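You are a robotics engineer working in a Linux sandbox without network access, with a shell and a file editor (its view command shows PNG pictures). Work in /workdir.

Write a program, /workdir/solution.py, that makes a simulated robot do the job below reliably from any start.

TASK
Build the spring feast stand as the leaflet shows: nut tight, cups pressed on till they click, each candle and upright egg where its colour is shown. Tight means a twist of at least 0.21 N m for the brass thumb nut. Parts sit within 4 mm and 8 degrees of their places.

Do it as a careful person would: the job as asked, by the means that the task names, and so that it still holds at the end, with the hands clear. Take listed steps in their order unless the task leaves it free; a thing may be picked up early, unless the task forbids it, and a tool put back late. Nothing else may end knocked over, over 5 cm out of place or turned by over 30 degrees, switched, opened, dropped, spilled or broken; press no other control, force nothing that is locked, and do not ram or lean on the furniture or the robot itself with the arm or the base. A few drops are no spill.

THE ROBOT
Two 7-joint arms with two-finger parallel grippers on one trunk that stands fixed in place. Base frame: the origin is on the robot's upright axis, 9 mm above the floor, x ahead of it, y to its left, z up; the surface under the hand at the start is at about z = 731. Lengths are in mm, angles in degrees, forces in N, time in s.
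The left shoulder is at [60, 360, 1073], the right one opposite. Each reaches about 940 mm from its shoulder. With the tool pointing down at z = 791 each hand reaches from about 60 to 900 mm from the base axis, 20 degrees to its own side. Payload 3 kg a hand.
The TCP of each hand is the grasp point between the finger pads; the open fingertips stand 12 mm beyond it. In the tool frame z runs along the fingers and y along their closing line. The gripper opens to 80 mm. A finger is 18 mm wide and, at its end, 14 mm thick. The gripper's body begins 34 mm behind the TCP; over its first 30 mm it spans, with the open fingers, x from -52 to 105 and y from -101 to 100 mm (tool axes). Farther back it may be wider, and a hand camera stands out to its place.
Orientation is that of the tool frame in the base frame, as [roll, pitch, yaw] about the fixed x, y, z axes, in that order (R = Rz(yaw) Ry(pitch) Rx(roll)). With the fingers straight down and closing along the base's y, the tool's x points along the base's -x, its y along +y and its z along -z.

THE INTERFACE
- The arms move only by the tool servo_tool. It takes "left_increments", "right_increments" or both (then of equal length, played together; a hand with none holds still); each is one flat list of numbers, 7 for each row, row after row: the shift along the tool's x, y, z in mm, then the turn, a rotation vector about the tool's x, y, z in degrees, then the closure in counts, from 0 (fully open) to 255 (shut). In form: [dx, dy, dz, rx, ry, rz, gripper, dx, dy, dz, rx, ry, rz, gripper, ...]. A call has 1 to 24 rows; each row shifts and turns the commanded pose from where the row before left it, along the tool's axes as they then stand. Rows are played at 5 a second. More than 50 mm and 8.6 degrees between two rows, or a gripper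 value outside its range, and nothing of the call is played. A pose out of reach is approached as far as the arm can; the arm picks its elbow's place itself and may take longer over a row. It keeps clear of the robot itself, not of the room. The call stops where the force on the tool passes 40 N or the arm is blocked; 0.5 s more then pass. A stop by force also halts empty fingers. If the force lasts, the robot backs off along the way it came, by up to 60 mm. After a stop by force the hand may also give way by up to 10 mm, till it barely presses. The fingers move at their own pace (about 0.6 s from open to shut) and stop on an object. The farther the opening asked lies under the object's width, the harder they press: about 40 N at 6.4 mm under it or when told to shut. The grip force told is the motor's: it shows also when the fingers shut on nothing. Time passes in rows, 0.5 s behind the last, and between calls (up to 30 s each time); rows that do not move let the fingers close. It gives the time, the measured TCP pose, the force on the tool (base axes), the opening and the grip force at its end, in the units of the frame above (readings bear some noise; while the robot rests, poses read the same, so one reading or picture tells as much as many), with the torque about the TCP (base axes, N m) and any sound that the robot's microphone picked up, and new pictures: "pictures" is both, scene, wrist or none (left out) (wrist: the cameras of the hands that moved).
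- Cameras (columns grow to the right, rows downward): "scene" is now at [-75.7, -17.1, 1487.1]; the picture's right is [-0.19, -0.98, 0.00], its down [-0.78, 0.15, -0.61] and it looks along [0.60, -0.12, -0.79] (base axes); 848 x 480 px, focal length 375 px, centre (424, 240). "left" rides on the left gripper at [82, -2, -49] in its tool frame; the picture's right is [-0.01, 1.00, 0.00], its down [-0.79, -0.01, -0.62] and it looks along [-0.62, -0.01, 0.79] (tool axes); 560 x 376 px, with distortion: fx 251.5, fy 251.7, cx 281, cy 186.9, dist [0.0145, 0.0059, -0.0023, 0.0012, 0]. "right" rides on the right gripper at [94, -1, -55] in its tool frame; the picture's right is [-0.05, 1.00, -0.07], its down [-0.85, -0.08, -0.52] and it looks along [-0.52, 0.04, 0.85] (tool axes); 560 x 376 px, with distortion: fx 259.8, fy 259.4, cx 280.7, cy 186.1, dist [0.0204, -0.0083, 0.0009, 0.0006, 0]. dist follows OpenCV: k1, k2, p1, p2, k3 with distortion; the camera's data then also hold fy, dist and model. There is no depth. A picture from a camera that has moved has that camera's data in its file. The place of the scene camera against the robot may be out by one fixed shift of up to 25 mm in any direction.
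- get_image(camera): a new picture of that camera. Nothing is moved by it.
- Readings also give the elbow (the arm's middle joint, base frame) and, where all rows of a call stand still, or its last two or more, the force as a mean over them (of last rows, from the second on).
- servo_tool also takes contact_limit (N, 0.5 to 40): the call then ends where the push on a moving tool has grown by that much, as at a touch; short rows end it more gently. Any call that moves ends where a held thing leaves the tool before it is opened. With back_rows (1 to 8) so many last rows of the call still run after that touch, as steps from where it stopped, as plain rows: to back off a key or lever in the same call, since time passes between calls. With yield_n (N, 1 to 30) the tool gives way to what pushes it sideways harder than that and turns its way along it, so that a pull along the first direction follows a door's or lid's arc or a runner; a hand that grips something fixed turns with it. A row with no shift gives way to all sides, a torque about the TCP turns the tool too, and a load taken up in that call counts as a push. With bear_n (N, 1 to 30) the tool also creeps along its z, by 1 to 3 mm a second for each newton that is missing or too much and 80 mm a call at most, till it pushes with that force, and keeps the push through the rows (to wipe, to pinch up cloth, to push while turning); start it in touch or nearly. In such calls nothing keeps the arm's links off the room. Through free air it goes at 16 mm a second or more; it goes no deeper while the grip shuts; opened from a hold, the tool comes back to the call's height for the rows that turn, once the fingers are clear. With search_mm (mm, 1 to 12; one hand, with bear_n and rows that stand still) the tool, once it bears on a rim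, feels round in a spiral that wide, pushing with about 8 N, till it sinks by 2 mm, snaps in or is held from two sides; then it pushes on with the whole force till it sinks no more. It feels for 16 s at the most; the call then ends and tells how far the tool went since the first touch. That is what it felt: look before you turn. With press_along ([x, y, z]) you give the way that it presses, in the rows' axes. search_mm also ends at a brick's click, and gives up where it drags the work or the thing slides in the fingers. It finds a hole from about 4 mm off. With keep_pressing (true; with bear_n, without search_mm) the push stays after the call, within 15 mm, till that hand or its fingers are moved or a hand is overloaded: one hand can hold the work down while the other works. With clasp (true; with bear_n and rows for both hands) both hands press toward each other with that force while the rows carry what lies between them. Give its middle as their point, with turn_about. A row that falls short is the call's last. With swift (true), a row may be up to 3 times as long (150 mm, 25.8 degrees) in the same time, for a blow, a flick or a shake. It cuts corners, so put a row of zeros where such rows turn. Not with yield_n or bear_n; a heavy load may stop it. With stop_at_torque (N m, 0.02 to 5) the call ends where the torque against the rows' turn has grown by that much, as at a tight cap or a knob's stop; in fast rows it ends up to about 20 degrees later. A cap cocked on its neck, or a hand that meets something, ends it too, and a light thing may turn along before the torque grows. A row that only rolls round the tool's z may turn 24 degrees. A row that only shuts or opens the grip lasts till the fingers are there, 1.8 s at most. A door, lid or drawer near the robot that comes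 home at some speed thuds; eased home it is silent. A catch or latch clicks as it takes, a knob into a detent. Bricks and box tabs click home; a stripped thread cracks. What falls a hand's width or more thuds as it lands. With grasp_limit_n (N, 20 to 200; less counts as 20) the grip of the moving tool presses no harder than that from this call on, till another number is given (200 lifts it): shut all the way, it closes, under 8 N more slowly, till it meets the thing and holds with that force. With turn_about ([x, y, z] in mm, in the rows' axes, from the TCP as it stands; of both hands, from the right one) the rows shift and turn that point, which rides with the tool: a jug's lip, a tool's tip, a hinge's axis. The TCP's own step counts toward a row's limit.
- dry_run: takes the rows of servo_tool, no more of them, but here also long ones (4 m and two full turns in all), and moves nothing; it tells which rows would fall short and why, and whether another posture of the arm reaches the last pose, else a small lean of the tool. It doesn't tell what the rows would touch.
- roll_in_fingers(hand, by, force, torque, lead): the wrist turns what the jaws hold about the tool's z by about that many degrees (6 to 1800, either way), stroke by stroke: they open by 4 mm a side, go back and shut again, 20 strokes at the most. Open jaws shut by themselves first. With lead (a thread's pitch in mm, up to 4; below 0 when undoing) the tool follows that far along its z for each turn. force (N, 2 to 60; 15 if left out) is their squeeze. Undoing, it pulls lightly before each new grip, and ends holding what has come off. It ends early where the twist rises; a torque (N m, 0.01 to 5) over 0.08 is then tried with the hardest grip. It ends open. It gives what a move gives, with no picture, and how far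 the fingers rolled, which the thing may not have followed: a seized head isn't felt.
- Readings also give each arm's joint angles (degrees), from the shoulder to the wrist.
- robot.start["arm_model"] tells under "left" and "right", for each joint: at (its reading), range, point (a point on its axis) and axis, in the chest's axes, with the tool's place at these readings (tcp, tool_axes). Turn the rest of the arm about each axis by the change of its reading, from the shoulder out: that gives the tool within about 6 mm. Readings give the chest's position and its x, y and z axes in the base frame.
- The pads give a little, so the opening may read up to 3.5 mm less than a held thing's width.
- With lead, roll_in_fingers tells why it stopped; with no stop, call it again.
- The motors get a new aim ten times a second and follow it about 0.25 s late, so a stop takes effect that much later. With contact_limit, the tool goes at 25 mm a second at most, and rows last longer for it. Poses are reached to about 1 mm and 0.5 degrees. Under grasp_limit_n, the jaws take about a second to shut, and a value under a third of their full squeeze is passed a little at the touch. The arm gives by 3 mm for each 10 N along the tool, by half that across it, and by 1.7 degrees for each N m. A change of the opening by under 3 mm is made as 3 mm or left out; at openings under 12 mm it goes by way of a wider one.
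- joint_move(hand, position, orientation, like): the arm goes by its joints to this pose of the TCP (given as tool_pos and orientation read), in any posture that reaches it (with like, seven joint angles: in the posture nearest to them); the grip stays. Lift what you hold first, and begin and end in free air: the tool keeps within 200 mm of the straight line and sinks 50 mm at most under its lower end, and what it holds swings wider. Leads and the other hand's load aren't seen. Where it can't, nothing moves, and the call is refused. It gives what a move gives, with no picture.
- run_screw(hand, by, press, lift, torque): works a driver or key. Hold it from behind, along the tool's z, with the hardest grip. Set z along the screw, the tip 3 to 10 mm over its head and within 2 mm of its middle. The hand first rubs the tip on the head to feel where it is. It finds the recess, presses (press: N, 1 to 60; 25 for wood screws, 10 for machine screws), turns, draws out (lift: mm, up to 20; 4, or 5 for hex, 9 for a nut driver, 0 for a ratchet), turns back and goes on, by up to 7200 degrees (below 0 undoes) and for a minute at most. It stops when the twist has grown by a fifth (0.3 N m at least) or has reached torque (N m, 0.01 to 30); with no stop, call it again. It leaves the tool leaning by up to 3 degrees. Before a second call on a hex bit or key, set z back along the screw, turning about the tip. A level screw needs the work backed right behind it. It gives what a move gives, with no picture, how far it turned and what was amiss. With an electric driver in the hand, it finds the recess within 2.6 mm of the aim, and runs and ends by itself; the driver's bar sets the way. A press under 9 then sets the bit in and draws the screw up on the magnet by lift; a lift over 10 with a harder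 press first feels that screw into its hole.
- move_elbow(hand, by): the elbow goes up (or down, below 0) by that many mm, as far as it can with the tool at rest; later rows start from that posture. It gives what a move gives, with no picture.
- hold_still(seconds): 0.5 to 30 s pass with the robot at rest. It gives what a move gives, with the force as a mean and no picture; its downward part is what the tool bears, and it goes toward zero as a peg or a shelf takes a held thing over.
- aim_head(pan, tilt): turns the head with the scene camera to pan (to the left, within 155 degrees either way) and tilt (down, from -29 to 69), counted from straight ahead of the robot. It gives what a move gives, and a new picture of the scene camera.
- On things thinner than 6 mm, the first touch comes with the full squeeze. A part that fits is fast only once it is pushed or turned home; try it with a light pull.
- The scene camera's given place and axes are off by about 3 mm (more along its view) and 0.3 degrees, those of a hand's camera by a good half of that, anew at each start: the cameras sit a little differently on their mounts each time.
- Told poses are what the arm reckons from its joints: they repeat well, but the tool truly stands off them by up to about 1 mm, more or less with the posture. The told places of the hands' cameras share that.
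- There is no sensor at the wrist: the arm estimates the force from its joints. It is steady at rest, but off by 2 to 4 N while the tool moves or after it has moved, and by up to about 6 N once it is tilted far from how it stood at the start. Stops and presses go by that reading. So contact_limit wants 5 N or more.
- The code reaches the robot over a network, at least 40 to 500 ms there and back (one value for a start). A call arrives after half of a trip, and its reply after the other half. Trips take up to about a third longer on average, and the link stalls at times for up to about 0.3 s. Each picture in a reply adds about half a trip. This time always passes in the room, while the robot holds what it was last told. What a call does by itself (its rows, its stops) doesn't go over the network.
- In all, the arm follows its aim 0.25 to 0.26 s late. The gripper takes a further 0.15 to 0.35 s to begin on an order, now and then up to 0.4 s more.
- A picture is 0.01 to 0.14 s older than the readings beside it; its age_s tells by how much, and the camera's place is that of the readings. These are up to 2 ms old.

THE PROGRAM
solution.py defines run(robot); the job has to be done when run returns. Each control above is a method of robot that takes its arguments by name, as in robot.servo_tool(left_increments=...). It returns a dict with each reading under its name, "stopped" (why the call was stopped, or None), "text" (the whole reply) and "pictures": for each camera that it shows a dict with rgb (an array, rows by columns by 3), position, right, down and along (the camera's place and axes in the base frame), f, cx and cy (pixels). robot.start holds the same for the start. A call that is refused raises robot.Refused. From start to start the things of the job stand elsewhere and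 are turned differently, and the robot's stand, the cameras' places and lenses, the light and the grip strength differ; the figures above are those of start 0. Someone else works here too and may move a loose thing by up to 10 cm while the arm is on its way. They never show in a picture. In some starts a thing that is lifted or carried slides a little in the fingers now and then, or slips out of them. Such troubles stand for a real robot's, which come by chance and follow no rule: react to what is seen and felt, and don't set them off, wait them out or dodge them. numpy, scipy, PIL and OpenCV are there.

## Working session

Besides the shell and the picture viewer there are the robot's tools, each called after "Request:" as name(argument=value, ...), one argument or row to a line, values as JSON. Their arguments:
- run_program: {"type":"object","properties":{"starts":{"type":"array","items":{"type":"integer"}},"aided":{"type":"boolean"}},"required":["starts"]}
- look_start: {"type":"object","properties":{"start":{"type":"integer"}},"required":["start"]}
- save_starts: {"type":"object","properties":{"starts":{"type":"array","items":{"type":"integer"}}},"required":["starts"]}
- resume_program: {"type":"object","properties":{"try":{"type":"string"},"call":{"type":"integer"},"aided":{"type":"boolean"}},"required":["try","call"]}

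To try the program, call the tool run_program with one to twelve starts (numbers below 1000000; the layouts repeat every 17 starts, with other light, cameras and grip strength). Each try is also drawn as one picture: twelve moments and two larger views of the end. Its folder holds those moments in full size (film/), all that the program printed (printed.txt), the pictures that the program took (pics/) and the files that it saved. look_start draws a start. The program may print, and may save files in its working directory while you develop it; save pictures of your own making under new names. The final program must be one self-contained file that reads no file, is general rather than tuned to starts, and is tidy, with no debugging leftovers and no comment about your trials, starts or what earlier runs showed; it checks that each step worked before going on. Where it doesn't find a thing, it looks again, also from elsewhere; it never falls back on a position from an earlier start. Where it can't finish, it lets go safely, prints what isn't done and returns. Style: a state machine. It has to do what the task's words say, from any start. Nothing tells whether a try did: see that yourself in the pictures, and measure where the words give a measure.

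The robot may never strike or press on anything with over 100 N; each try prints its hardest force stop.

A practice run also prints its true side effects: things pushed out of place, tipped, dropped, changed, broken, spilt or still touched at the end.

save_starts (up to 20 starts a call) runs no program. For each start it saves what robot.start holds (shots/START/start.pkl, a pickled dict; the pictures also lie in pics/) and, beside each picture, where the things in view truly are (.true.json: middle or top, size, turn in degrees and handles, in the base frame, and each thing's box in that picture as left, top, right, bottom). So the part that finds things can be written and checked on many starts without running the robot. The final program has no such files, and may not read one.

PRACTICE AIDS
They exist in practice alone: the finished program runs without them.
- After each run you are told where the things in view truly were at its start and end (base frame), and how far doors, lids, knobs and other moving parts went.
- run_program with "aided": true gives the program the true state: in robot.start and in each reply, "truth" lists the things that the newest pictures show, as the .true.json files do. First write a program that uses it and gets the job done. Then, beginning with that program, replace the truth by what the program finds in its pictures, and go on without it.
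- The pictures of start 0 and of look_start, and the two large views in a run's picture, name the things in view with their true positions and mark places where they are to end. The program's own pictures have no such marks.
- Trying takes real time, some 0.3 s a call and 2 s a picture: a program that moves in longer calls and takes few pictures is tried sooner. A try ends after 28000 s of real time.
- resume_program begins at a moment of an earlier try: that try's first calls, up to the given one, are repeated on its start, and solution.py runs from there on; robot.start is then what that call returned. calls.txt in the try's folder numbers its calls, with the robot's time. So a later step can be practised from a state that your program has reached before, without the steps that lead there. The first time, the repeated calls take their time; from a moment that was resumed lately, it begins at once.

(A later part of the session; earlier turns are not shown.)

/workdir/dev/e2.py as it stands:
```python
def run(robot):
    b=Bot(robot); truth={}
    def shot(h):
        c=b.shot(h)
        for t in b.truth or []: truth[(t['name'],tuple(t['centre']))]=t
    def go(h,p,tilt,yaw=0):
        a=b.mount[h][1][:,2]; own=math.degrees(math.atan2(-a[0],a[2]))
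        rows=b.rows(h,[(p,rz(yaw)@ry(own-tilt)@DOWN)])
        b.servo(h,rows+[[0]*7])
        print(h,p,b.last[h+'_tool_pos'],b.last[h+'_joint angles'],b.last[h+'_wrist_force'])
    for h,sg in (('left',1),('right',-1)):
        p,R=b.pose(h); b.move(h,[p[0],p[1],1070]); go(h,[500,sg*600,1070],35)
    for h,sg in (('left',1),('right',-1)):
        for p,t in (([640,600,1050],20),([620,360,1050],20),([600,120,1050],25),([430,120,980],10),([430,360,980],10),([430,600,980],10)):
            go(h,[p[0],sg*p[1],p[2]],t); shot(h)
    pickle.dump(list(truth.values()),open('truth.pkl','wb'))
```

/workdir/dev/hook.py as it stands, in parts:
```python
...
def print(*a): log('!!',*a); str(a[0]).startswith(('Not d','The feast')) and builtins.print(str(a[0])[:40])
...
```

```bash
cd /workdir; for a in "041_start104 blue" "041_start106 blue" "041_start106 green"; do set -- $a; awk "/^ALIGN $2 candle/{f=1} f{print} /sight $2 candle/{if(f)exit}" runs/$1/log.txt | grep -v " pic" | sed 's/ M [-0-9.]* / /; s/ j3.*j7 [-0-9]*//' | cut -c1-120; done; cat > /tmp/g3.py <<'EOF'
import re,glob,numpy as np
R=[]
for d in sorted(glob.glob('/workdir/runs/04[014]_*')+glob.glob('/workdir/runs/038_*')):
    L=open(d+'/log.txt').read()
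    for m in re.finditer(r'^INSERT \w+ candle #\d+.*\n((?:  .*\n)*)RELEASE.*\n((?:  .*\n)*)VERIFY.*\n((?:  .*\n)*)',L,re.M):
        P=lambda t:[[float(v) for v in (x[0]+' '+x[1]).split()] for x in re.findall(r'\(([-\d. ]+)\) F\(([-\d. ]+)\)',t)]
        a,b=P(m[1]),P(m[2]); s=re.findall(r'sight .* (True|False) .* tilt ([\d.]+) ',m[3])
        if len(a)>=3 and s: z0=a[-2][2]-26; R.append((a[-1][2]-z0,a[-1][5]-a[-2][5],b[-2][2]-z0,len(b)-2,s[-1][0]=='False'))
R=np.array(R); np.set_printoptions(precision=1,suppress=True); print(len(R)); print(np.percentile(R,(0,10,50,90,100),axis=0)); print(R[R[:,4]>0])
EOF
python3 /tmp/g3.py
```

```text
ALIGN blue candle #638 t2017
   #639 r servo 10 (628.8 -65.7 933.5) F(-1 -2 1) w 19.6 
   #641 r servo 7 (597.6 41.0 935.1) F(-3 -1 3) w 19.6 
  hold blue candle ref 637 q 0.74 0.91 prior 
  fit81 r138 [640, 642] d (-0.1 0.4 0.0) rot (-0.0 -0.0 0.3) sup 0.72 len 1076
  fit82 r19 [640, 642] d (1.5 0.4 -1.4) rot (0.2 0.5 0.0) sup 0.74 len 555
INSERT blue candle #643 t2028
   #644 r servo 5 (612.0 -11.7 961.1) F(-2 -0 1) w 19.6 
   #645 r servo 4 contac=9.0 (613.2 -12.0 947.1) F(-2 1 1) w 19.6 
   #646 r servo 17 contac=6.5 (612.6 -12.2 920.0) F(-2 2 4) w 19.6 {'stopped': 'stopped in row 14 (right hand): the forc
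RELEASE blue candle #646 t2040
   #647 r servo 1 (611.1 -12.7 920.1) F(-3 2 3) w 29.6 
   #648 r servo 6 (612.3 -12.6 959.7) F(-3 -1 2) w 29.6 
VERIFY blue candle #648 t2047
  fit83 r138 [649] d (-0.3 -0.3 -0.0) rot (-0.0 -0.0 0.2) sup 0.71 len 590
  sight blue candle fit84 False q0.74 off (0.9 0.7 -0.7) ideal (2.9 -0.9 -3.7) tilt 7.1 
ALIGN blue candle #640 t1932
   #641 r servo 13 (679.1 -130.8 936.8) F(-1 1 1) w 19.2 
   #643 r servo 7 (662.8 -19.6 938.3) F(-1 0 0) w 19.2 
  hold blue candle ref 639 q 0.72 0.86 prior 
  fit82 r136 [642, 644] d (-1.5 0.3 -0.0) rot (0.0 -0.0 -0.4) sup 0.83 len 1095
  fit83 r19 [642, 644] d (1.5 0.5 -0.9) rot (-0.3 0.2 -0.0) sup 0.67 len 531
INSERT blue candle #645 t1944
   #646 r servo 5 (668.7 -72.5 963.5) F(-2 -1 0) w 19.2 
   #647 r servo 4 contac=9.0 (669.0 -73.1 948.7) F(-2 0 -0) w 19.2 
   #648 r servo 17 contac=6.5 (668.0 -73.3 921.7) F(-0 0 2) w 19.2 {'stopped': 'stopped in row 14 (right hand): the forc
RELEASE blue candle #648 t1955
   #649 r servo 1 (667.2 -74.0 921.5) F(-2 0 1) w 29.4 
   #650 r servo 6 (667.4 -73.4 961.3) F(-2 0 0) w 29.4 
VERIFY blue candle #650 t1961
  fit84 r136 [651] d (-0.0 0.1 -0.0) rot (-0.0 -0.0 0.2) sup 0.80 len 581
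  sight blue candle fit85 False q0.86 off (-0.0 -0.1 0.0) ideal (1.7 -0.1 -3.4) tilt 6.5 
ALIGN green candle #716 t2118
   #717 r servo 20 (544.0 60.2 932.7) F(-2 2 1) w 19.2 
   #719 r servo 6 (628.0 -23.3 958.9) F(-2 0 1) w 19.2 
  hold green candle ref 715 q 0.60 0.73 prior 
  fit104 r136 [718, 720] d (0.1 -0.3 -0.0) rot (0.0 -0.0 0.0) sup 0.69 len 1210
  fit105 r19 [718, 720] d (-0.6 0.3 1.2) rot (-0.4 -0.6 -0.0) sup 0.71 len 562
INSERT green candle #721 t2132
   #722 r servo 5 (561.0 7.9 964.2) F(-2 -1 -1) w 19.2 
   #723 r servo 4 contac=9.0 (561.9 8.1 949.3) F(-3 -0 -0) w 19.2 
   #724 r servo 17 contac=6.5 (561.4 7.7 920.5) F(-1 -0 3) w 19.2 {'stopped': 'stopped in row 15 (right hand): the force
RELEASE green candle #724 t2144
   #725 r servo 1 (560.7 7.6 919.2) F(-2 -0 1) w 29.4 
   #726 r servo 6 (561.2 7.4 959.5) F(-3 0 -0) w 29.4 
VERIFY green candle #726 t2151
  fit106 r136 [727] d (0.1 0.1 0.0) rot (0.0 -0.0 0.1) sup 0.78 len 1018
  sight green candle fit107 True q0.90 off (-0.0 -0.1 -0.0) ideal (1.3 -0.1 -3.5) tilt 2.4 
123
[[-4.3 -2.  -4.3  0.   0. ]
 [-2.2  0.  -3.3  0.   0. ]
 [-1.   1.  -1.7  0.   0. ]
 [ 0.7  3.   0.7  0.   0. ]
 [ 1.6  4.   1.6  0.   1. ]]
[[-1.1  3.  -1.   0.   1. ]
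 [-1.   2.  -1.2  0.   1. ]
 [-0.9  0.  -2.   0.   1. ]]
```

```bash
cd /workdir && md5sum solution.py /tmp/solution_043.py && wc -l src/*.py && ls runs | tail -20 && cat /tmp/e2.py
```

```text
ee528e554ec70d9ac5431a519253becc  solution.py
ee528e554ec70d9ac5431a519253becc  /tmp/solution_043.py
   109 src/a_geometry.py
   246 src/b_shapes.py
   303 src/c_vision.py
   199 src/d_robot.py
   388 src/e_scene.py
   473 src/f_plan.py
   761 src/g_job.py
  2479 total
041_start110
041_start111
041_start113
041_start115
041_start116
041_start117
042_start103
043_start119
043_start120
043_start121
043_start122
043_start123
043_start124
043_start125
043_start126
043_start127
043_start128
044_start123
044_start126
044_start128
import sys; sys.path.insert(0,'/workdir/dev')
from lib import *
# stand(x,y,yaw), candles r b g y, eggs r b g y, hub, dish, pot
T={119:[(446,-135,-78),(466,-230),(541,-115),(426,-41),(351,-155),(492,-64),(375,-89),(400,-206),(517,-181),(446,-135),(446,-135),(445,-135)],
120:[(476,23,-104),(453,-66),(564,0),(500,112),(386,46),(545,64),(434,92),(406,-19),(517,-47),(476,23),(476,22),(475,23)],
121:[(520,-9,-90),(521,-105),(617,-8),(519,86),(424,-11),(580,51),(461,51),(460,-68),(580,-69),(520,-9),(521,-9),(520,-10)],
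122:[(472,-132,-107),(445,-223),(563,-160),(501,-41),(382,-104),(546,-94),(433,-59),(398,-171),(511,-206),(473,-132),(471,-132),(473,-132)],
123:[(577,-88,-82),(589,-183),None,None,None,(628,-21),(511,-37),(526,-154),(644,-138),(577,-88),(577,-87),(577,-87)],
124:[(536,107,-91),(534,10),(439,110),(539,205),(635,104),(598,167),(597,46),(475,47),(476,169),(537,107),(537,107),(538,108)],
125:[(491,-95,-101),(473,-184),(579,-113),(510,-6),(402,-77),(557,-51),(447,-29),(425,-140),(535,-162),(491,-95),(490,-95),(491,-95)],
126:[(425,56,-91),(426,-37),(518,58),(424,150),(331,56),(484,113),(368,115),(366,-1),(482,-3),(425,56),(425,57),(424,56)],
127:[(448,-53,-82),(462,-149),(353,-67),(435,42),(545,-39),(499,15),(516,-104),(397,-121),(380,-2),(448,-53),(448,-52),(449,-54)],
128:[(531,-141,-82),(544,-230),(620,-128),(517,-52),(441,-154),(579,-77),(467,-93),(483,-204),(594,-189),(530,-141),(530,-140),(531,-141)]}
ims=[]; col=[(0,0,220),(220,60,0),(0,170,0),(0,220,240)]
for n,t in T.items():
    S=level(vec(*t[0][:2],0),t[0][2]); L=[None if p is None else S.local(vec(*p,0)) for p in t[1:]]
    s=np.mean([norm(p) for p in L[4:8]])/RING_CIRCLE
    off=lambda p,c:min(norm(p-s*q) for q in c)
    print(n,'candles',*['%.1f'%off(p,[(SOCKET_CIRCLE+ARM_REACH)*R[:,0] for R in QUARTERS]) for p in L[:4] if p is not None],'eggs %.1f'%max(off(p,RING_PLACES) for p in L[4:8]),'middle %.1f'%max(norm(p) for p in L[8:]))
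    fs=sorted((f for f in glob.glob(f'runs/043_start{n}/pics/*.png') if '/000_' not in f),key=lambda f:int(os.path.basename(f).split('_')[0]))
    im=cv2.resize(cv2.imread(fs[8])[::-1,::-1][120:350,100:460],(320,204),interpolation=cv2.INTER_AREA); im=np.vstack([im,np.full((80,320,3),255,np.uint8)])
    for k,p in enumerate(L[:8]):
        if p is not None: cv2.circle(im,(int(160+p[0]*.35),int(244-p[1]*.35)),4+3*(k>3),col[k%4],-1)
    ims.append(label(im,str(n)))
sheet(ims,5)
```

```bash
cd /workdir && cat src/g_job.py
```

```text
# ---------------------------------------------------------------- the job

# For each kind of part: the squeeze (N), how far above its seat it can first touch, and how far short it may stop.
SQUEEZE = {"egg": 35, "hub": 40, "arm": 200, "dish": 200, "nut": 200, "cup": 200, "pot": 20, "candle": 30}
LEAD_IN = {"egg": 14, "hub": 48, "arm": 19, "dish": 28, "nut": 14, "cup": 8, "pot": 15, "candle": 21}
SHORT = {"egg": 7, "hub": 3, "arm": 3.5, "dish": 3, "nut": 9.5, "cup": 6, "pot": 4, "candle": 5}
TOUCH, GUARD = 6.5, 9.0  # N, at which a move ends when seating a part, and when reaching for one
NUT_TWIST, NUT_PRESS = 0.23, 12.0  # N m that the nut has to stand, and N that keep the light stand from turning along
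NUT_PITCH, MOST_STROKES = 1.25, 27  # a stroke is a good half turn
CUP_PRESSES = [(10, 0), (20, 0), (27, 0), (30, 0), (30, -3), (35, 0), (35, 3), (35, -5)]  # N, and degrees of rocking
MOST_BEARING, GIVE = 30, 0.7  # a harder press is made by going deeper, by this many mm for each N
PECKS = sorted(itertools.product((0, 1.8, -1.8), np.linspace(-2.4, 2.4, 9)),
               key=lambda xy: math.hypot(0.7 * xy[0], xy[1]))[:19]
SURVEY_HEIGHT = 1090.0
SURVEY = [(430, 370, 12), (430, 110, 15), (400, 110, 40), (450, 370, 38)]  # x, y to the hand's side, camera pitch
SIDE_VIEWS = {"count": 3, "distance": 180, "slant": 55}  # only in these does an egg's band show its lean
HOVER, OVERTRAVEL = 20.0, 16.0  # how far before a first touch a part slows down, and how far under its place it may go
MOST_OFF = 3.5  # how far from its place a part may look
MOST_LEANS = (5.8, 7.5, 9.0)  # and how far leant: at first, after some tries, and once it has passed
FREE_STANDING = ("egg", "pot", "candle")
MOST_TROUBLES, MOST_ROUNDS = 12, 24  # for one seat
MOST_ALIKE = 3  # after so many tries in one way, the other ways go first


@dataclass(eq=False)
class Seat:
    """Where a part belongs, as a pose on the stand or on the part that fills the parent seat."""
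    kind: str
    colour: str
    offset: Pose
    parent: "Seat" = None
    thing: Thing = None
    passed: bool = False  # its part has been seen in place
    done: bool = False  # and nothing has cast doubt on that since
    rounds: int = 0  # how often it has been worked on
    resets: int = 0  # how often its part sat askew

    def __str__(self):
        return f"{self.colour} {self.kind}" if self.colour else self.kind

    @property
    def shape(self):
        return shape_of(self.kind, self.colour)

    def pose(self, stand):
        return (self.parent.thing.pose if self.parent else stand.pose) @ self.offset

    def ideal(self, stand):
        return (self.parent.ideal(stand) if self.parent else stand.pose) @ self.offset


def leaflet_steps(scale, egg_colours, candle_colours):
    """The seats, in the leaflet's order."""
    def seat(kind, at, R=np.eye(3), colour=None, parent=None):
        return Seat(kind, colour, Pose(scale * at, R), parent)

    top = (FLANGE_TOP + HUB_HEIGHT) * Z
    eggs = [seat("egg", at + EGG_SEAT * Z, colour=colour) for at, colour in zip(RING_PLACES, egg_colours)]
    arms = [seat("arm", top + SOCKET_CIRCLE * R[:, 0], R) for R in QUARTERS]
    cups = [seat("cup", vec(ARM_REACH, 0, DISC_TOP), parent=arm) for arm in arms]
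    candles = [seat("candle", CUP_FLOOR * Z, colour=colour, parent=cup) for cup, colour in zip(cups, candle_colours)]
    return [*eggs, seat("hub", FLANGE_TOP * Z), *arms, seat("dish", top), seat("nut", top + DISH_FLOOR * Z),
            *cups, seat("pot", top + DISH_FLOOR * Z), *candles]


class State(Enum):
    SURVEY = auto()
    READ_LEAFLET = auto()
    CHOOSE = auto()
    SEARCH = auto()
    LOCATE = auto()
    PLAN = auto()
    PUSH = auto()
    PICK = auto()
    HAND_OVER = auto()
    SET_ASIDE = auto()
    ALIGN = auto()
    INSERT = auto()
    TIGHTEN = auto()
    PRESS = auto()
    RELEASE = auto()
    VERIFY = auto()
    INSPECT = auto()
    RECOVER = auto()
    FINISH = auto()
    END = auto()


class Builder:
    """The state machine. Each state is the method of its name, and returns the next state."""

    def __init__(self, robot):
        readings = dict(robot.start)
        self.robot, self.hands = robot, [Hand(name, robot, readings) for name in ("left", "right")]
        self.hands[0].other, self.hands[1].other = reversed(self.hands)
        self.hand, self.scene, self.seats = self.hands[0], None, []
        self.seat = self.thing = self.option = self.errand = None  # the errand is the state that follows the pick
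        self.troubles = self.misses = 0
        self.bumps = []  # poses that the tool did not get to
        self.tried = []  # errands begun since the last grasp or push
        self.rest_force, self.gripped, self.slant, self.inspected = ORIGIN, None, 0.0, False

    def run(self, state=State.SURVEY):
        while state is not State.END:
            try:
                state = getattr(self, state.name.lower())()
            except (Trouble, self.robot.Refused, ValueError) as trouble:  # the last from a fit with nothing to go by
                print(f"{state.name.lower()} ({self.seat or 'start'}): {trouble}")
                self.troubles += 1
                state = State.RECOVER if self.troubles <= MOST_TROUBLES else State.FINISH
                if self.troubles > MOST_TROUBLES + 3:
                    state = State.END
        missing = [str(seat) for seat in self.seats if not seat.done] if self.seats else ["everything"]
        print("Not done: " + ", ".join(missing) if missing else "The feast stand is built.")

    # ---- moving and looking

    def planner(self, *ignore, hand=None):
        variety = self.troubles + (self.seat.rounds // 4 if self.seat else 0)
        return Planner(self.scene, hand or self.hand, ignore, variety, self.bumps)

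    def travel(self, rows):
        """Plays the rows. Where the arm falls short of one, it is given the rest in smaller steps."""
        hand = self.hand
        if not rows:
            raise Trouble("no free way for the hand")
        for pace in (1, 0.25, 0.1):
            near = int(np.argmin([unlike(row, hand.pose) for row in rows])) if pace < 1 else 0
            lead = through([hand.aim, *rows[near:near + 2]], ROW_SHIFT * pace, ROW_TURN * pace)
            reply = hand.play(lead + rows[near + 2:])
            if reply["stopped"]:
                raise Trouble(reply["stopped"])
            if norm(hand.pose.p - rows[-1].p) < 8 and norm(turn_vector(hand.pose.R.T @ rows[-1].R)) < 3:
                return
        raise Trouble("the hand fell short of its goal")

    def park(self, hand):
        """Takes the hand up and out of the way, and sets its elbow right."""
        self.hand = hand
        y = np.clip(self.scene.stand.pose.p[1] + (530 if self.troubles else 430) * hand.side, -600, 600)
        home = Pose([480, y, self.scene.z + 330], DOWN)
        if unlike(hand.pose, home) > 15:
            rows = self.planner().route(home)
            if rows:
                self.travel(rows)
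            elif self.creep(Pose([*hand.aim.p[:2], home.p[2] + 40], hand.aim.R), 2 * GUARD) > 80:
                raise Trouble("the hand can't get clear")
        if hand.crooked or unlike(hand.pose, home) > 15:
            with suppress(self.robot.Refused):
                hand.straighten(home.p)
        hand.parked = hand.linkage.forearm(hand.joints)

    def use(self, hand):
        self.park(hand.other)
        if hand.crooked:
            self.park(hand)
        self.hand = hand

    def hand_for(self, point):
        """The hand on the point's side of the table."""
        return self.hands[int(point[1] < 0.7 * self.scene.stand.pose.p[1])]

    def observe(self, points, own=(), count=2, **options):
        """Views of the points from several sides."""
        views = []
        for _ in range(count):
            self.travel(self.planner().viewpoint(points, self.scene.things(*own), views, **options))
            views.append(self.hand.look())
        return views

    def overlook(self):
        """Views of the stand and its surroundings from high up."""
        return self.observe(self.scene.stand.pose(circle(120, 10, 8)), self.scene.things(), count=3, distance=380)

    def creep(self, goal, limit):
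        """Goes slowly to the goal, or till a touch. Gives the distance that is left."""
        self.hand.play(between(self.hand.aim, goal, 2.5, 2.0), contact_limit=limit)
        return norm(self.hand.pose.p - goal.p)

    def ease_off(self):
        """Lifts the tool till it no longer presses."""
        for _ in range(3):
            push = self.hand.force[2] - self.rest_force[2]
            if push > 4:
                self.hand.move(self.hand.aim.shifted(0.45 * (push - 1) * Z), pace=0.1)

    def track_stand(self, views):
        """Follows the stand in the views; if it isn't there, looks for it from higher up."""
        scene = self.scene
        if not scene.track_stand(views):
            views = self.overlook()
            if not scene.track_stand(views):
                fit = find_stand(views)
                if fit.support > 0.3:
                    scene.move_stand(Pose([*fit.pose.p[:2], scene.stand.pose.p[2]], fit.pose.R))
                raise Trouble("the stand is not where it was")

    def close_in(self, tool):
        if self.creep(tool, GUARD) > 3:
            self.bumps.append(tool)
            raise Trouble("the hand met something on its way to the part")

    def take(self, thing, tool, width):
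        """Reaches for the part from just before it, and shuts the fingers on it."""
        hand = self.hand
        self.rest_force = hand.force
        self.close_in(tool)
        self.ease_off()
        hold = tool.inverse @ thing.pose
        hand.grip(0, grasp_limit_n=SQUEEZE[thing.kind])
        if abs(hand.width - width) > 4.5 or hand.width < 1:
            self.bumps.append(tool)
            raise Trouble("the fingers missed the part")
        beside = hand.pose.local(tool.p) * (1, 0, 1)  # along the closing line, the pads centre the part
        hand.load, hand.hold, hand.held_width = thing, hold.shifted(beside), hand.width
        self.gripped, self.misses, self.tried = hand.look(at_load=True), 0, []

    def let_go(self, hand, back=40):
        """Opens the fingers and draws them back off the part."""
        hand.load = None
        hand.grip(hand.held_width + NARROW_SPARE)
        hand.move(hand.aim @ Pose(-back * Z), pace=0.15)

    # ---- states

    def survey(self):
        height = max(SURVEY_HEIGHT, *(hand.pose.p[2] for hand in self.hands))
        for hand in self.hands:
            hand.move(Pose([*hand.pose.p[:2], height], DOWN), pace=0.7)
        for hand in sorted(self.hands, key=lambda hand: -hand.side * hand.pose.p[1]):
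            hand.move(Pose([450, 370 * hand.side, height], DOWN), pace=0.7)
        views = []
        for hand in self.hands:
            pictures = []
            for x, y, pitch in SURVEY:
                lean = angle(hand.mount.R[:, 2], Z) - pitch + 4 * self.troubles
                hand.move(Pose([x, y * hand.side, height], turn(Y, lean) @ DOWN))
                pictures.append(hand.picture())
            hand.calibrate(pictures)
            views += [hand.view(picture) for picture in pictures]
        scene = Scene(views)
        if scene.stand.quality < 0.4 or scene.leaflet.quality < 0.75:
            raise Trouble("the stand or the leaflet was not found")
        scene.detect(views)
        scene.fittings = find_fittings(views, scene.table, scene.things())
        self.scene = scene
        return State.READ_LEAFLET

    def read_leaflet(self):
        """Reads the colours from close by, and measures the stand there."""
        scene, stand, leaflet = self.scene, self.scene.stand, self.scene.leaflet
        self.use(self.hand_for(leaflet.pose.p - 50 * Y))
        view, = self.observe(leaflet.pose(circle(PLAN_RADIUS - 6, 0, 8)), [leaflet], count=1, distance=190)
        eggs = read_colours(view, leaflet, RING_PLACES)
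        candles = read_colours(view, leaflet, [(SOCKET_CIRCLE + ARM_REACH) * R[:, 0] for R in QUARTERS])
        if not (eggs and candles):
            raise Trouble("the leaflet's colours are unclear")
        views = self.observe(stand.pose(circle(100, 10, 8)), [stand], count=3, distance=270)
        fit = fit_shape(stand.shape, stand.pose, views, scene.things(stand), (5, 5, 5, 0.001, 0.001, 3), stretch=0.02)
        if fit.support < 0.5 - 0.03 * self.troubles:
            self.track_stand(views)
            raise Trouble("the stand is not where it was")
        scene.rescale(fit.pose, fit.scale)
        self.seats, self.troubles = leaflet_steps(scene.scale, eggs, candles), 0
        return State.CHOOSE

    def places(self):
        """The poses in which the next part may go on the stand."""
        seats = [seat for seat in self.seats if str(seat) == str(self.seat) and (seat is self.seat or not seat.thing)]
        return [place for seat in seats for place in self.places_at(seat, seat.pose(self.scene.stand))]

    def places_at(self, seat, pose):
        """An egg that has toppled may go into its ring at a lesser slant, to be righted from there."""
        slants = [side * by for by in range(16, round(self.slant) - 19, 16) for side in (1, -1)]
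        return [Place(same.turned(turn(same.R[:, 1], slant), same(EGG_PIVOT * Z)).shifted(abs(slant) / 25 * Z), seat,
                      slant and 60 + abs(slant)) for same in same_poses(seat.kind, pose) for slant in (0, *slants)]

    def choose(self):
        """Takes up the leaflet's next step, with the part that is the easiest to get at."""
        if self.scene.jolted and self.seat and self.seat.done:
            self.scene.jolted = False
            for seat in self.seats:
                seat.done &= seat.kind not in FREE_STANDING or seat is self.seat
        self.seat, self.slant = next((seat for seat in self.seats if not seat.done), None), 0.0
        if not self.seat:
            return State.INSPECT
        self.seat.rounds += not self.seat.passed
        if self.seat.rounds + self.seat.resets > MOST_ROUNDS:
            return State.FINISH
        for hand in self.hands:  # after a miss, the part's colour is judged more leniently
            hand.tone.leeway = tuple((colour, 0.3 * (self.troubles % 3)) for colour in self.seat.shape.colours)
        if self.seat.thing:
            return State.VERIFY
        wanted = sum(str(seat) == str(self.seat) and not seat.thing for seat in self.seats)
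        candidates = self.scene.named(self.seat)[:wanted]
        if not candidates:
            return State.SEARCH
        costs = {}
        for thing in candidates if len(candidates) > 1 else ():
            hand = self.hand_for(thing.centre)
            option = self.planner(thing, hand.other, hand=hand).transfer(thing, self.places())
            costs[thing] = option.cost if option else math.inf
            if costs[thing] < 35:
                break
        self.thing = min(costs, key=costs.get, default=candidates[0])
        return State.LOCATE
< truncated lines 307-467 >
...ld()
        self.plan_put(self.planner().free_places(thing, range(len(RESTS[thing.kind]))), 30)
        self.travel(self.option.rows)
        self.rest_force = hand.force
        self.creep(self.option.tool.shifted(-10 * Z), TOUCH)
        self.ease_off()
        self.let_go(hand)
        self.scene.loose.append(thing)
        return State.CHOOSE

    def align(self):
        """Brings the part over its seat, and measures both."""
        scene, hand = self.scene, self.hand
        self.use(hand)
        hover = LEAD_IN[self.seat.kind] + HOVER
        self.plan_put(self.places(), hover)
        seat = self.seat = self.option.place.seat
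        relative = seat.pose(scene.stand).inverse @ self.option.place.pose
        mouth = seat.pose(scene.stand)(circle(8, LEAD_IN[seat.kind] if seat.kind != "arm" else 2, 6))
        views = self.observe(mouth, [scene.stand, seat.parent and seat.parent.thing], R=self.option.tool.R)
        slid = self.measure_hold()
        self.track_stand(views)
        if self.misses:
            scene.review(views)
        target = self.refine_seat(seat, views)
        tool = target @ relative @ hand.hold.inverse
        rows = self.planner().route(tool.shifted(hover * target.R[:, 2]), [tool])
        self.option = replace(self.option, tool=tool, rows=rows)
        if slid or not rows:
            self.plan_put(self.places_at(seat, target), hover)
        return State.INSERT

    def measure_hold(self):
        """Follows the part if it has slid or swung between the pads since they shut. Tells whether it has.

        Both pictures are fitted alike, so that only the change counts, not the errors of a single view.
        """
        if self.hand.load.kind == "egg":  # too round to be judged in one view, and its ring centres it
            return False
        hand, view, down = self.hand, self.hand.look(at_load=True), -self.hand.pose.R[2]
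        pads = Pose(PAD_MIDDLE * Z, turn(Y, math.degrees(math.atan2(down[0], down[2]))))

        def fit(view, hold, freedom, reaches=(12, 6, 3, 2)):
            tool = view.pose @ hand.mount.inverse
            seen = refit(replace(hand.load, pose=tool @ hold), [view], (),
                         slack=freedom * vec(0.1, 0.1, 1, 0.1, 3, 0.1), frame=tool @ pads, reaches=reaches)
            return replace(seen, pose=tool.inverse @ seen.pose)

        before = fit(self.gripped, hand.hold, 1)
        unmoved = fit(view, before.pose, 0.003, (2,))
        if unmoved.quality > 0.8 * before.quality or before.quality < 0.2:
            return False
        starts = [pads @ Pose(sunk * Z, turn(Y, swung)) @ pads.inverse @ before.pose
                  for sunk in (0, 5, 10) for swung in (0, 9, -9)]
        now = max((fit(view, start, 1) for start in starts), key=lambda seen: seen.quality)
        moved = norm(now.pose(now.shape.core) - before.pose(now.shape.core), axis=1).max()
        if moved < 2 or now.quality < max(unmoved.quality / 0.75, 0.6 * before.quality):
            return False
        hand.hold, self.gripped = now.pose @ before.pose.inverse @ hand.hold, view
        return True

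    def refine_seat(self, seat, views):
        """The seat's pose, from the very part that forms it."""
        scene, stand = self.scene, self.scene.stand
        pose = seat.pose(stand)
        if seat.kind in ("egg", "pot"):
            return pose
        if seat.kind == "cup":
            former, slack = seat.parent.thing, (0.2, 0.1, 0.1, 0.2, 1, 3)
        elif seat.kind == "candle":
            former, slack = seat.parent.thing, (4, 4, 1, 0.5, 0.5, 0.01)
        elif seat.kind == "arm":
            former, slack = next(t for t in scene.built if t.kind == "hub"), (1, 1, 0.05, 0.01, 0.01, 3)
        else:
            former, slack = scene.thing("post", None, stand.pose), (1, 1, 0.05, 0.001, 0.001, 0.1)
        others = scene.things(former, stand if former.kind == "post" else None)
        reaches = (12, 6, 3, 2) if seat.parent else (4, 3, 2)
        fresh = refit(former, views, others, slack=slack, frame=former.pose, reaches=reaches)
        if fresh.quality > 0.2:
            pose = fresh.pose @ former.pose.inverse @ pose
            former.pose = fresh.pose
        if seat.kind == "candle":  # let go nearer to upright than its cup, it settles on its foot, not on the wall
            pose = pose.turned(turn(swing(pose.R[:, 2], Z), 0.6), pose(10 * Z))
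        return pose

    def insert(self):
        """Lowers the part till it touches; where that is too early, tries a little to the sides."""
        hand, kind, tool = self.hand, self.seat.kind, self.option.tool
        axis = self.seat.pose(self.scene.stand).R[:, 2]
        self.travel(self.option.rows)
        height, hand.heard = LEAD_IN[kind] + 5, ""
        for dx, dy in PECKS:
            aim = tool.shifted(turn(Z, spin_of(tool.R)) @ vec(dx, dy, 0))
            hand.move(aim.shifted(height * axis), pace=0.1, contact_limit=GUARD)
            self.rest_force = hand.force
            if self.creep(aim.shifted(-OVERTRAVEL * axis), TOUCH) < 1:
                raise Trouble("the part met no seat")
            short = (hand.pose.p - tool.p) @ axis
            if short < SHORT[kind]:
                return {"nut": State.TIGHTEN, "cup": State.PRESS}.get(kind, State.RELEASE)
            height = short + 5
            hand.move(hand.aim.shifted(5 * axis), pace=0.1)
        raise Trouble("the part does not go into its seat")

    def tighten(self):
        """Screws the nut down till it gets no lower and the hardest grip slides round it; then tries its twist."""
        hand, nut, height = self.hand, self.hand.load, self.scene.scale * NUT_HEIGHT
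        seated = self.seat.pose(self.scene.stand)(height * Z)
        top = vec(*seated[:2], nut.pose.p[2] + height)
        felt, stalls = {}, 0  # the height of its top after so many strokes
        self.scene.loose.append(nut)
        hand.load = None
        for strokes in range(1, MOST_STROKES):
            hand.twist(max(hand.roll_left(1), 20), bear_n=NUT_PRESS if strokes > 1 else TOUCH)
            self.ease_off()
            if hand.width < hand.held_width - 3:
                raise Trouble("the nut has left the fingers")
            hand.grip(hand.held_width + NARROW_SPARE)
            top[2] -= NUT_PITCH / 2
            stalled = False
            if strokes % 3 == 0 or top[2] < seated[2] + 1.5:
                top[2] = felt[strokes] = self.feel_nut(top)
                since = max((k for k in felt if k <= strokes - 2), default=0)
                stalled = since and felt[since] - top[2] < (strokes - since) * NUT_PITCH / 4
            nut.pose = Pose(top - height * Z)
            if stalled and top[2] > seated[2] + 2.5:
                break
            self.regrip_nut(top)
            stalls = stalls + 1 if stalled else 0
            if stalled:  # unpressed, the light stand may give before the twist shows; then a second stall has to tell
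                if hand.meets_twist(NUT_TWIST, NUT_PITCH) or stalls > 1:
                    self.scene.loose.remove(nut)
                    return State.RELEASE
                self.regrip_nut(top)
        raise Trouble("the nut does not go down")

    def regrip_nut(self, top):
        """Rolls the open fingers back, and shuts them on the nut that has its top here."""
        hand = self.hand
        hand.move(Pose([*top[:2], max(hand.aim.p[2], top[2] + 2)], hand.aim.R))
        hand.twist(-hand.roll_left(-1), 14)
        hand.move(Pose(top + 2 * Z, turn(Z, spin_of(hand.pose.R)) @ DOWN), pace=0.15)
        hand.grip(0, grasp_limit_n=SQUEEZE["nut"])
        if abs(hand.width - hand.held_width) > 3:
            raise Trouble("the fingers missed the nut")

    def feel_nut(self, top):
        """The height of the nut's top, felt with the fingertips on both sides of the rod."""
        hand = self.hand
        hand.move(Pose(top + (FINGERTIP + 3) * Z, turn(Z, spin_of(hand.pose.R)) @ DOWN), pace=0.15)
        hand.grip(NUT_RADIUS)
        hand.play(between(hand.aim, hand.aim.shifted(-9 * Z), 0.6, 2.0), contact_limit=TOUCH)
        hand.rest(8, bear_n=TOUCH)
        height = hand.pose.p[2] - FINGERTIP
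        self.ease_off()
        hand.move(hand.aim.shifted(3 * Z))
        hand.grip(hand.held_width + NARROW_SPARE)
        return height

    def press(self):
        """Presses the cup along its peg till it snaps. The arm gives under the press, and the hand leans with it."""
        hand, arm = self.hand, self.seat.parent.ideal(self.scene.stand)
        touch, pivot = hand.pose, arm(vec(-6, 0, -9))
        lever = norm(flat(hand.load.pose.p - pivot))

        def bear(force, sag):
            leant = touch.turned(turn(arm.R[:, 1], sag), pivot)
            leant = leant.shifted((hand.aim.p[2] - leant.p[2]) * Z)
            rows = between(hand.aim, leant, 1.5, 1.5)
            hand.play(rows + [leant] * max(7 - len(rows), 3), bear_n=min(force, MOST_BEARING), keep_pressing=True)
            if force > MOST_BEARING:
                hand.play([hand.aim @ Pose(GIVE * (force - MOST_BEARING) * Z)] * 4)

        sags = {}
        for force, rock in CUP_PRESSES:
            sag = max(math.degrees((touch.p[2] - hand.pose.p[2] - 1.5) / lever), 0)
            bear(force, sags.setdefault(force, sag) if force < MOST_BEARING else sag + rock)
            if "snap" in hand.heard:
                break
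        if sags.get(20, 0) > 2:
            bear(10, sags[20])
        bear(4, 0)
        if "snap" not in hand.heard:
            raise Trouble("the cup did not snap on")
        askew = heading(arm.local(hand.load.pose.p))  # the arm has play in the hub
        hand.move(hand.aim.turned(turn(Z, -askew), arm.p), pace=0.1)
        return State.RELEASE

    def release(self):
        self.ease_off()
        self.let_go(self.hand)
        self.seat.thing = self.thing
        self.scene.built.append(self.thing)
        return State.VERIFY

    def sight(self, seat, views):
        """The seat's part as the views show it, and whether that is in its place."""
        thing, place, joint = seat.thing, seat.pose(self.scene.stand), ORIGIN
        freedom = {"slack": (0.3, 0.3, 0.02, 3, 3, 3) if len(views) == 1 else (2, 2, 2, 10, 10, 10)}
        starts = [thing.pose, min(same_poses(seat.kind, place), key=lambda pose: norm(pose.R - thing.pose.R))]
        if seat.kind == "egg":  # it can rest in its ring at any slant, and a misjudged size would pass for one
            joint, freedom["stretch"] = EGG_PIVOT * Z, 0.03
            starts += [place.turned(turn(turn(Z, yaw)[:, 0], slant), place(joint))
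                       for slant in (25, 55, 85) for yaw in range(0, 360, 45)]
        others = self.scene.things(thing)
        seen = max((refit(replace(thing, pose=pose), views, others, frame=Pose(pose(joint)), **freedom)
                    for pose in starts), key=lambda fit: fit.quality)
        off = norm((seen.pose(joint) - place(joint)) * (1, 1, 0.65))  # heights are known less well
        lean = max(angle(seen.pose.R[:, 2], place.R[:, 2]), seen.pose.tilt)
        most_lean = MOST_LEANS[2 if seat.passed else seat.resets > 3 or seat.kind not in FREE_STANDING]
        return seen, seat.kind == "cup" or off < MOST_OFF and lean < most_lean

    def verify(self):
        """Looks whether the part sits in its place. If it doesn't, it is taken up again."""
        scene, seat = self.scene, self.seat
        self.thing = thing = seat.thing
        sideways = SIDE_VIEWS if seat.kind == "egg" else {}
        seen, in_place = thing, False
        if seat.passed:
            self.use(self.hand_for(thing.centre))
        elif not sideways:
            views = [self.hand.look()]
            scene.track_stand(views)
            seen, in_place = self.sight(seat, views)
        if not (in_place and seen.quality > 0.45):
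            views = self.observe(thing.pose(thing.shape.core[:12]), [thing], **sideways)
            self.track_stand(views)
            seen, in_place = self.sight(seat, views)
        clear = seen.quality > GOOD_ENOUGH
        if in_place or clear:
            thing.pose = seen.pose
        felt_home = seat.kind not in FREE_STANDING and seen.quality > 0.15
        if seat.kind in ("nut", "cup") or (in_place if clear else felt_home):
            seat.done, seat.passed, self.troubles, self.bumps = True, True, 0, []
            return State.CHOOSE
        if not clear:
            self.unseat()
            raise Trouble("the part has left its seat")
        print(f"The {thing} sits askew, and is set anew.")
        seat.passed, seat.resets = False, seat.resets + 1
        return State.PLAN if seat.rounds + seat.resets <= MOST_ROUNDS else State.FINISH

    def inspect(self):
        """Looks the whole stand over, in case a later step has upset an earlier one. The eggs need a closer look."""
        scene = self.scene
        if self.inspected:
            return State.FINISH
        views = self.observe(scene.stand.pose(circle(90, 100, 8)), scene.things(scene.leaflet), count=4, distance=300)
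        self.track_stand(views)
        self.inspected = True
        for seat in self.seats:
            if seat.kind in FREE_STANDING:
                seen, in_place = (None, False) if seat.kind == "egg" else self.sight(seat, views)
                seat.done = in_place and seen.quality > GOOD_ENOUGH
        return State.CHOOSE

    def recover(self):
        """Backs the hand off, and goes on from what is still held."""
        hand = self.hand
        if not self.scene:
            return State.SURVEY
        planner = self.planner()
        cramped = planner.gaps(hand.pose, planner.boxes, 25).min() < 25
        if not hand.load:
            hand.grip(max(hand.opening, hand.width + NARROW_SPARE * (hand.opening == 0 and hand.width > 1)))
        if cramped or hand.pose.p[2] < self.scene.z + CARRY_HEIGHT:
            self.creep(hand.aim.shifted(35 * Z) if hand.load else hand.aim @ Pose(-45 * Z), 2 * GUARD)
        if self.troubles % 3 == 0 or min(hand.roll_left(1), hand.roll_left(-1)) < -12:
            self.park(hand)
        self.hand = hand.other if hand.other.load else hand
        if self.troubles % 4 == 0:  # what is known of the stand and its surroundings may be wrong
            views = self.overlook()
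            self.track_stand(views)
            self.scene.review(views)
        if self.hand.load:
            self.misses += 1
            return self.errand if self.misses < 2 else State.SET_ASIDE
        return State.CHOOSE if self.seats else State.READ_LEAFLET

    def finish(self):
        for hand in (hand for hand in self.hands if hand.load):
            try:
                self.hand = hand
                self.set_aside()
            except Trouble:
                self.hand = hand
                self.creep(Pose([*hand.aim.p[:2], self.scene.z], hand.aim.R), TOUCH)
                self.let_go(hand)
        for hand in (self.hand, self.hand.other) if self.scene else ():
            self.park(hand)
        return State.END


def run(robot):
    Builder(robot).run()
```

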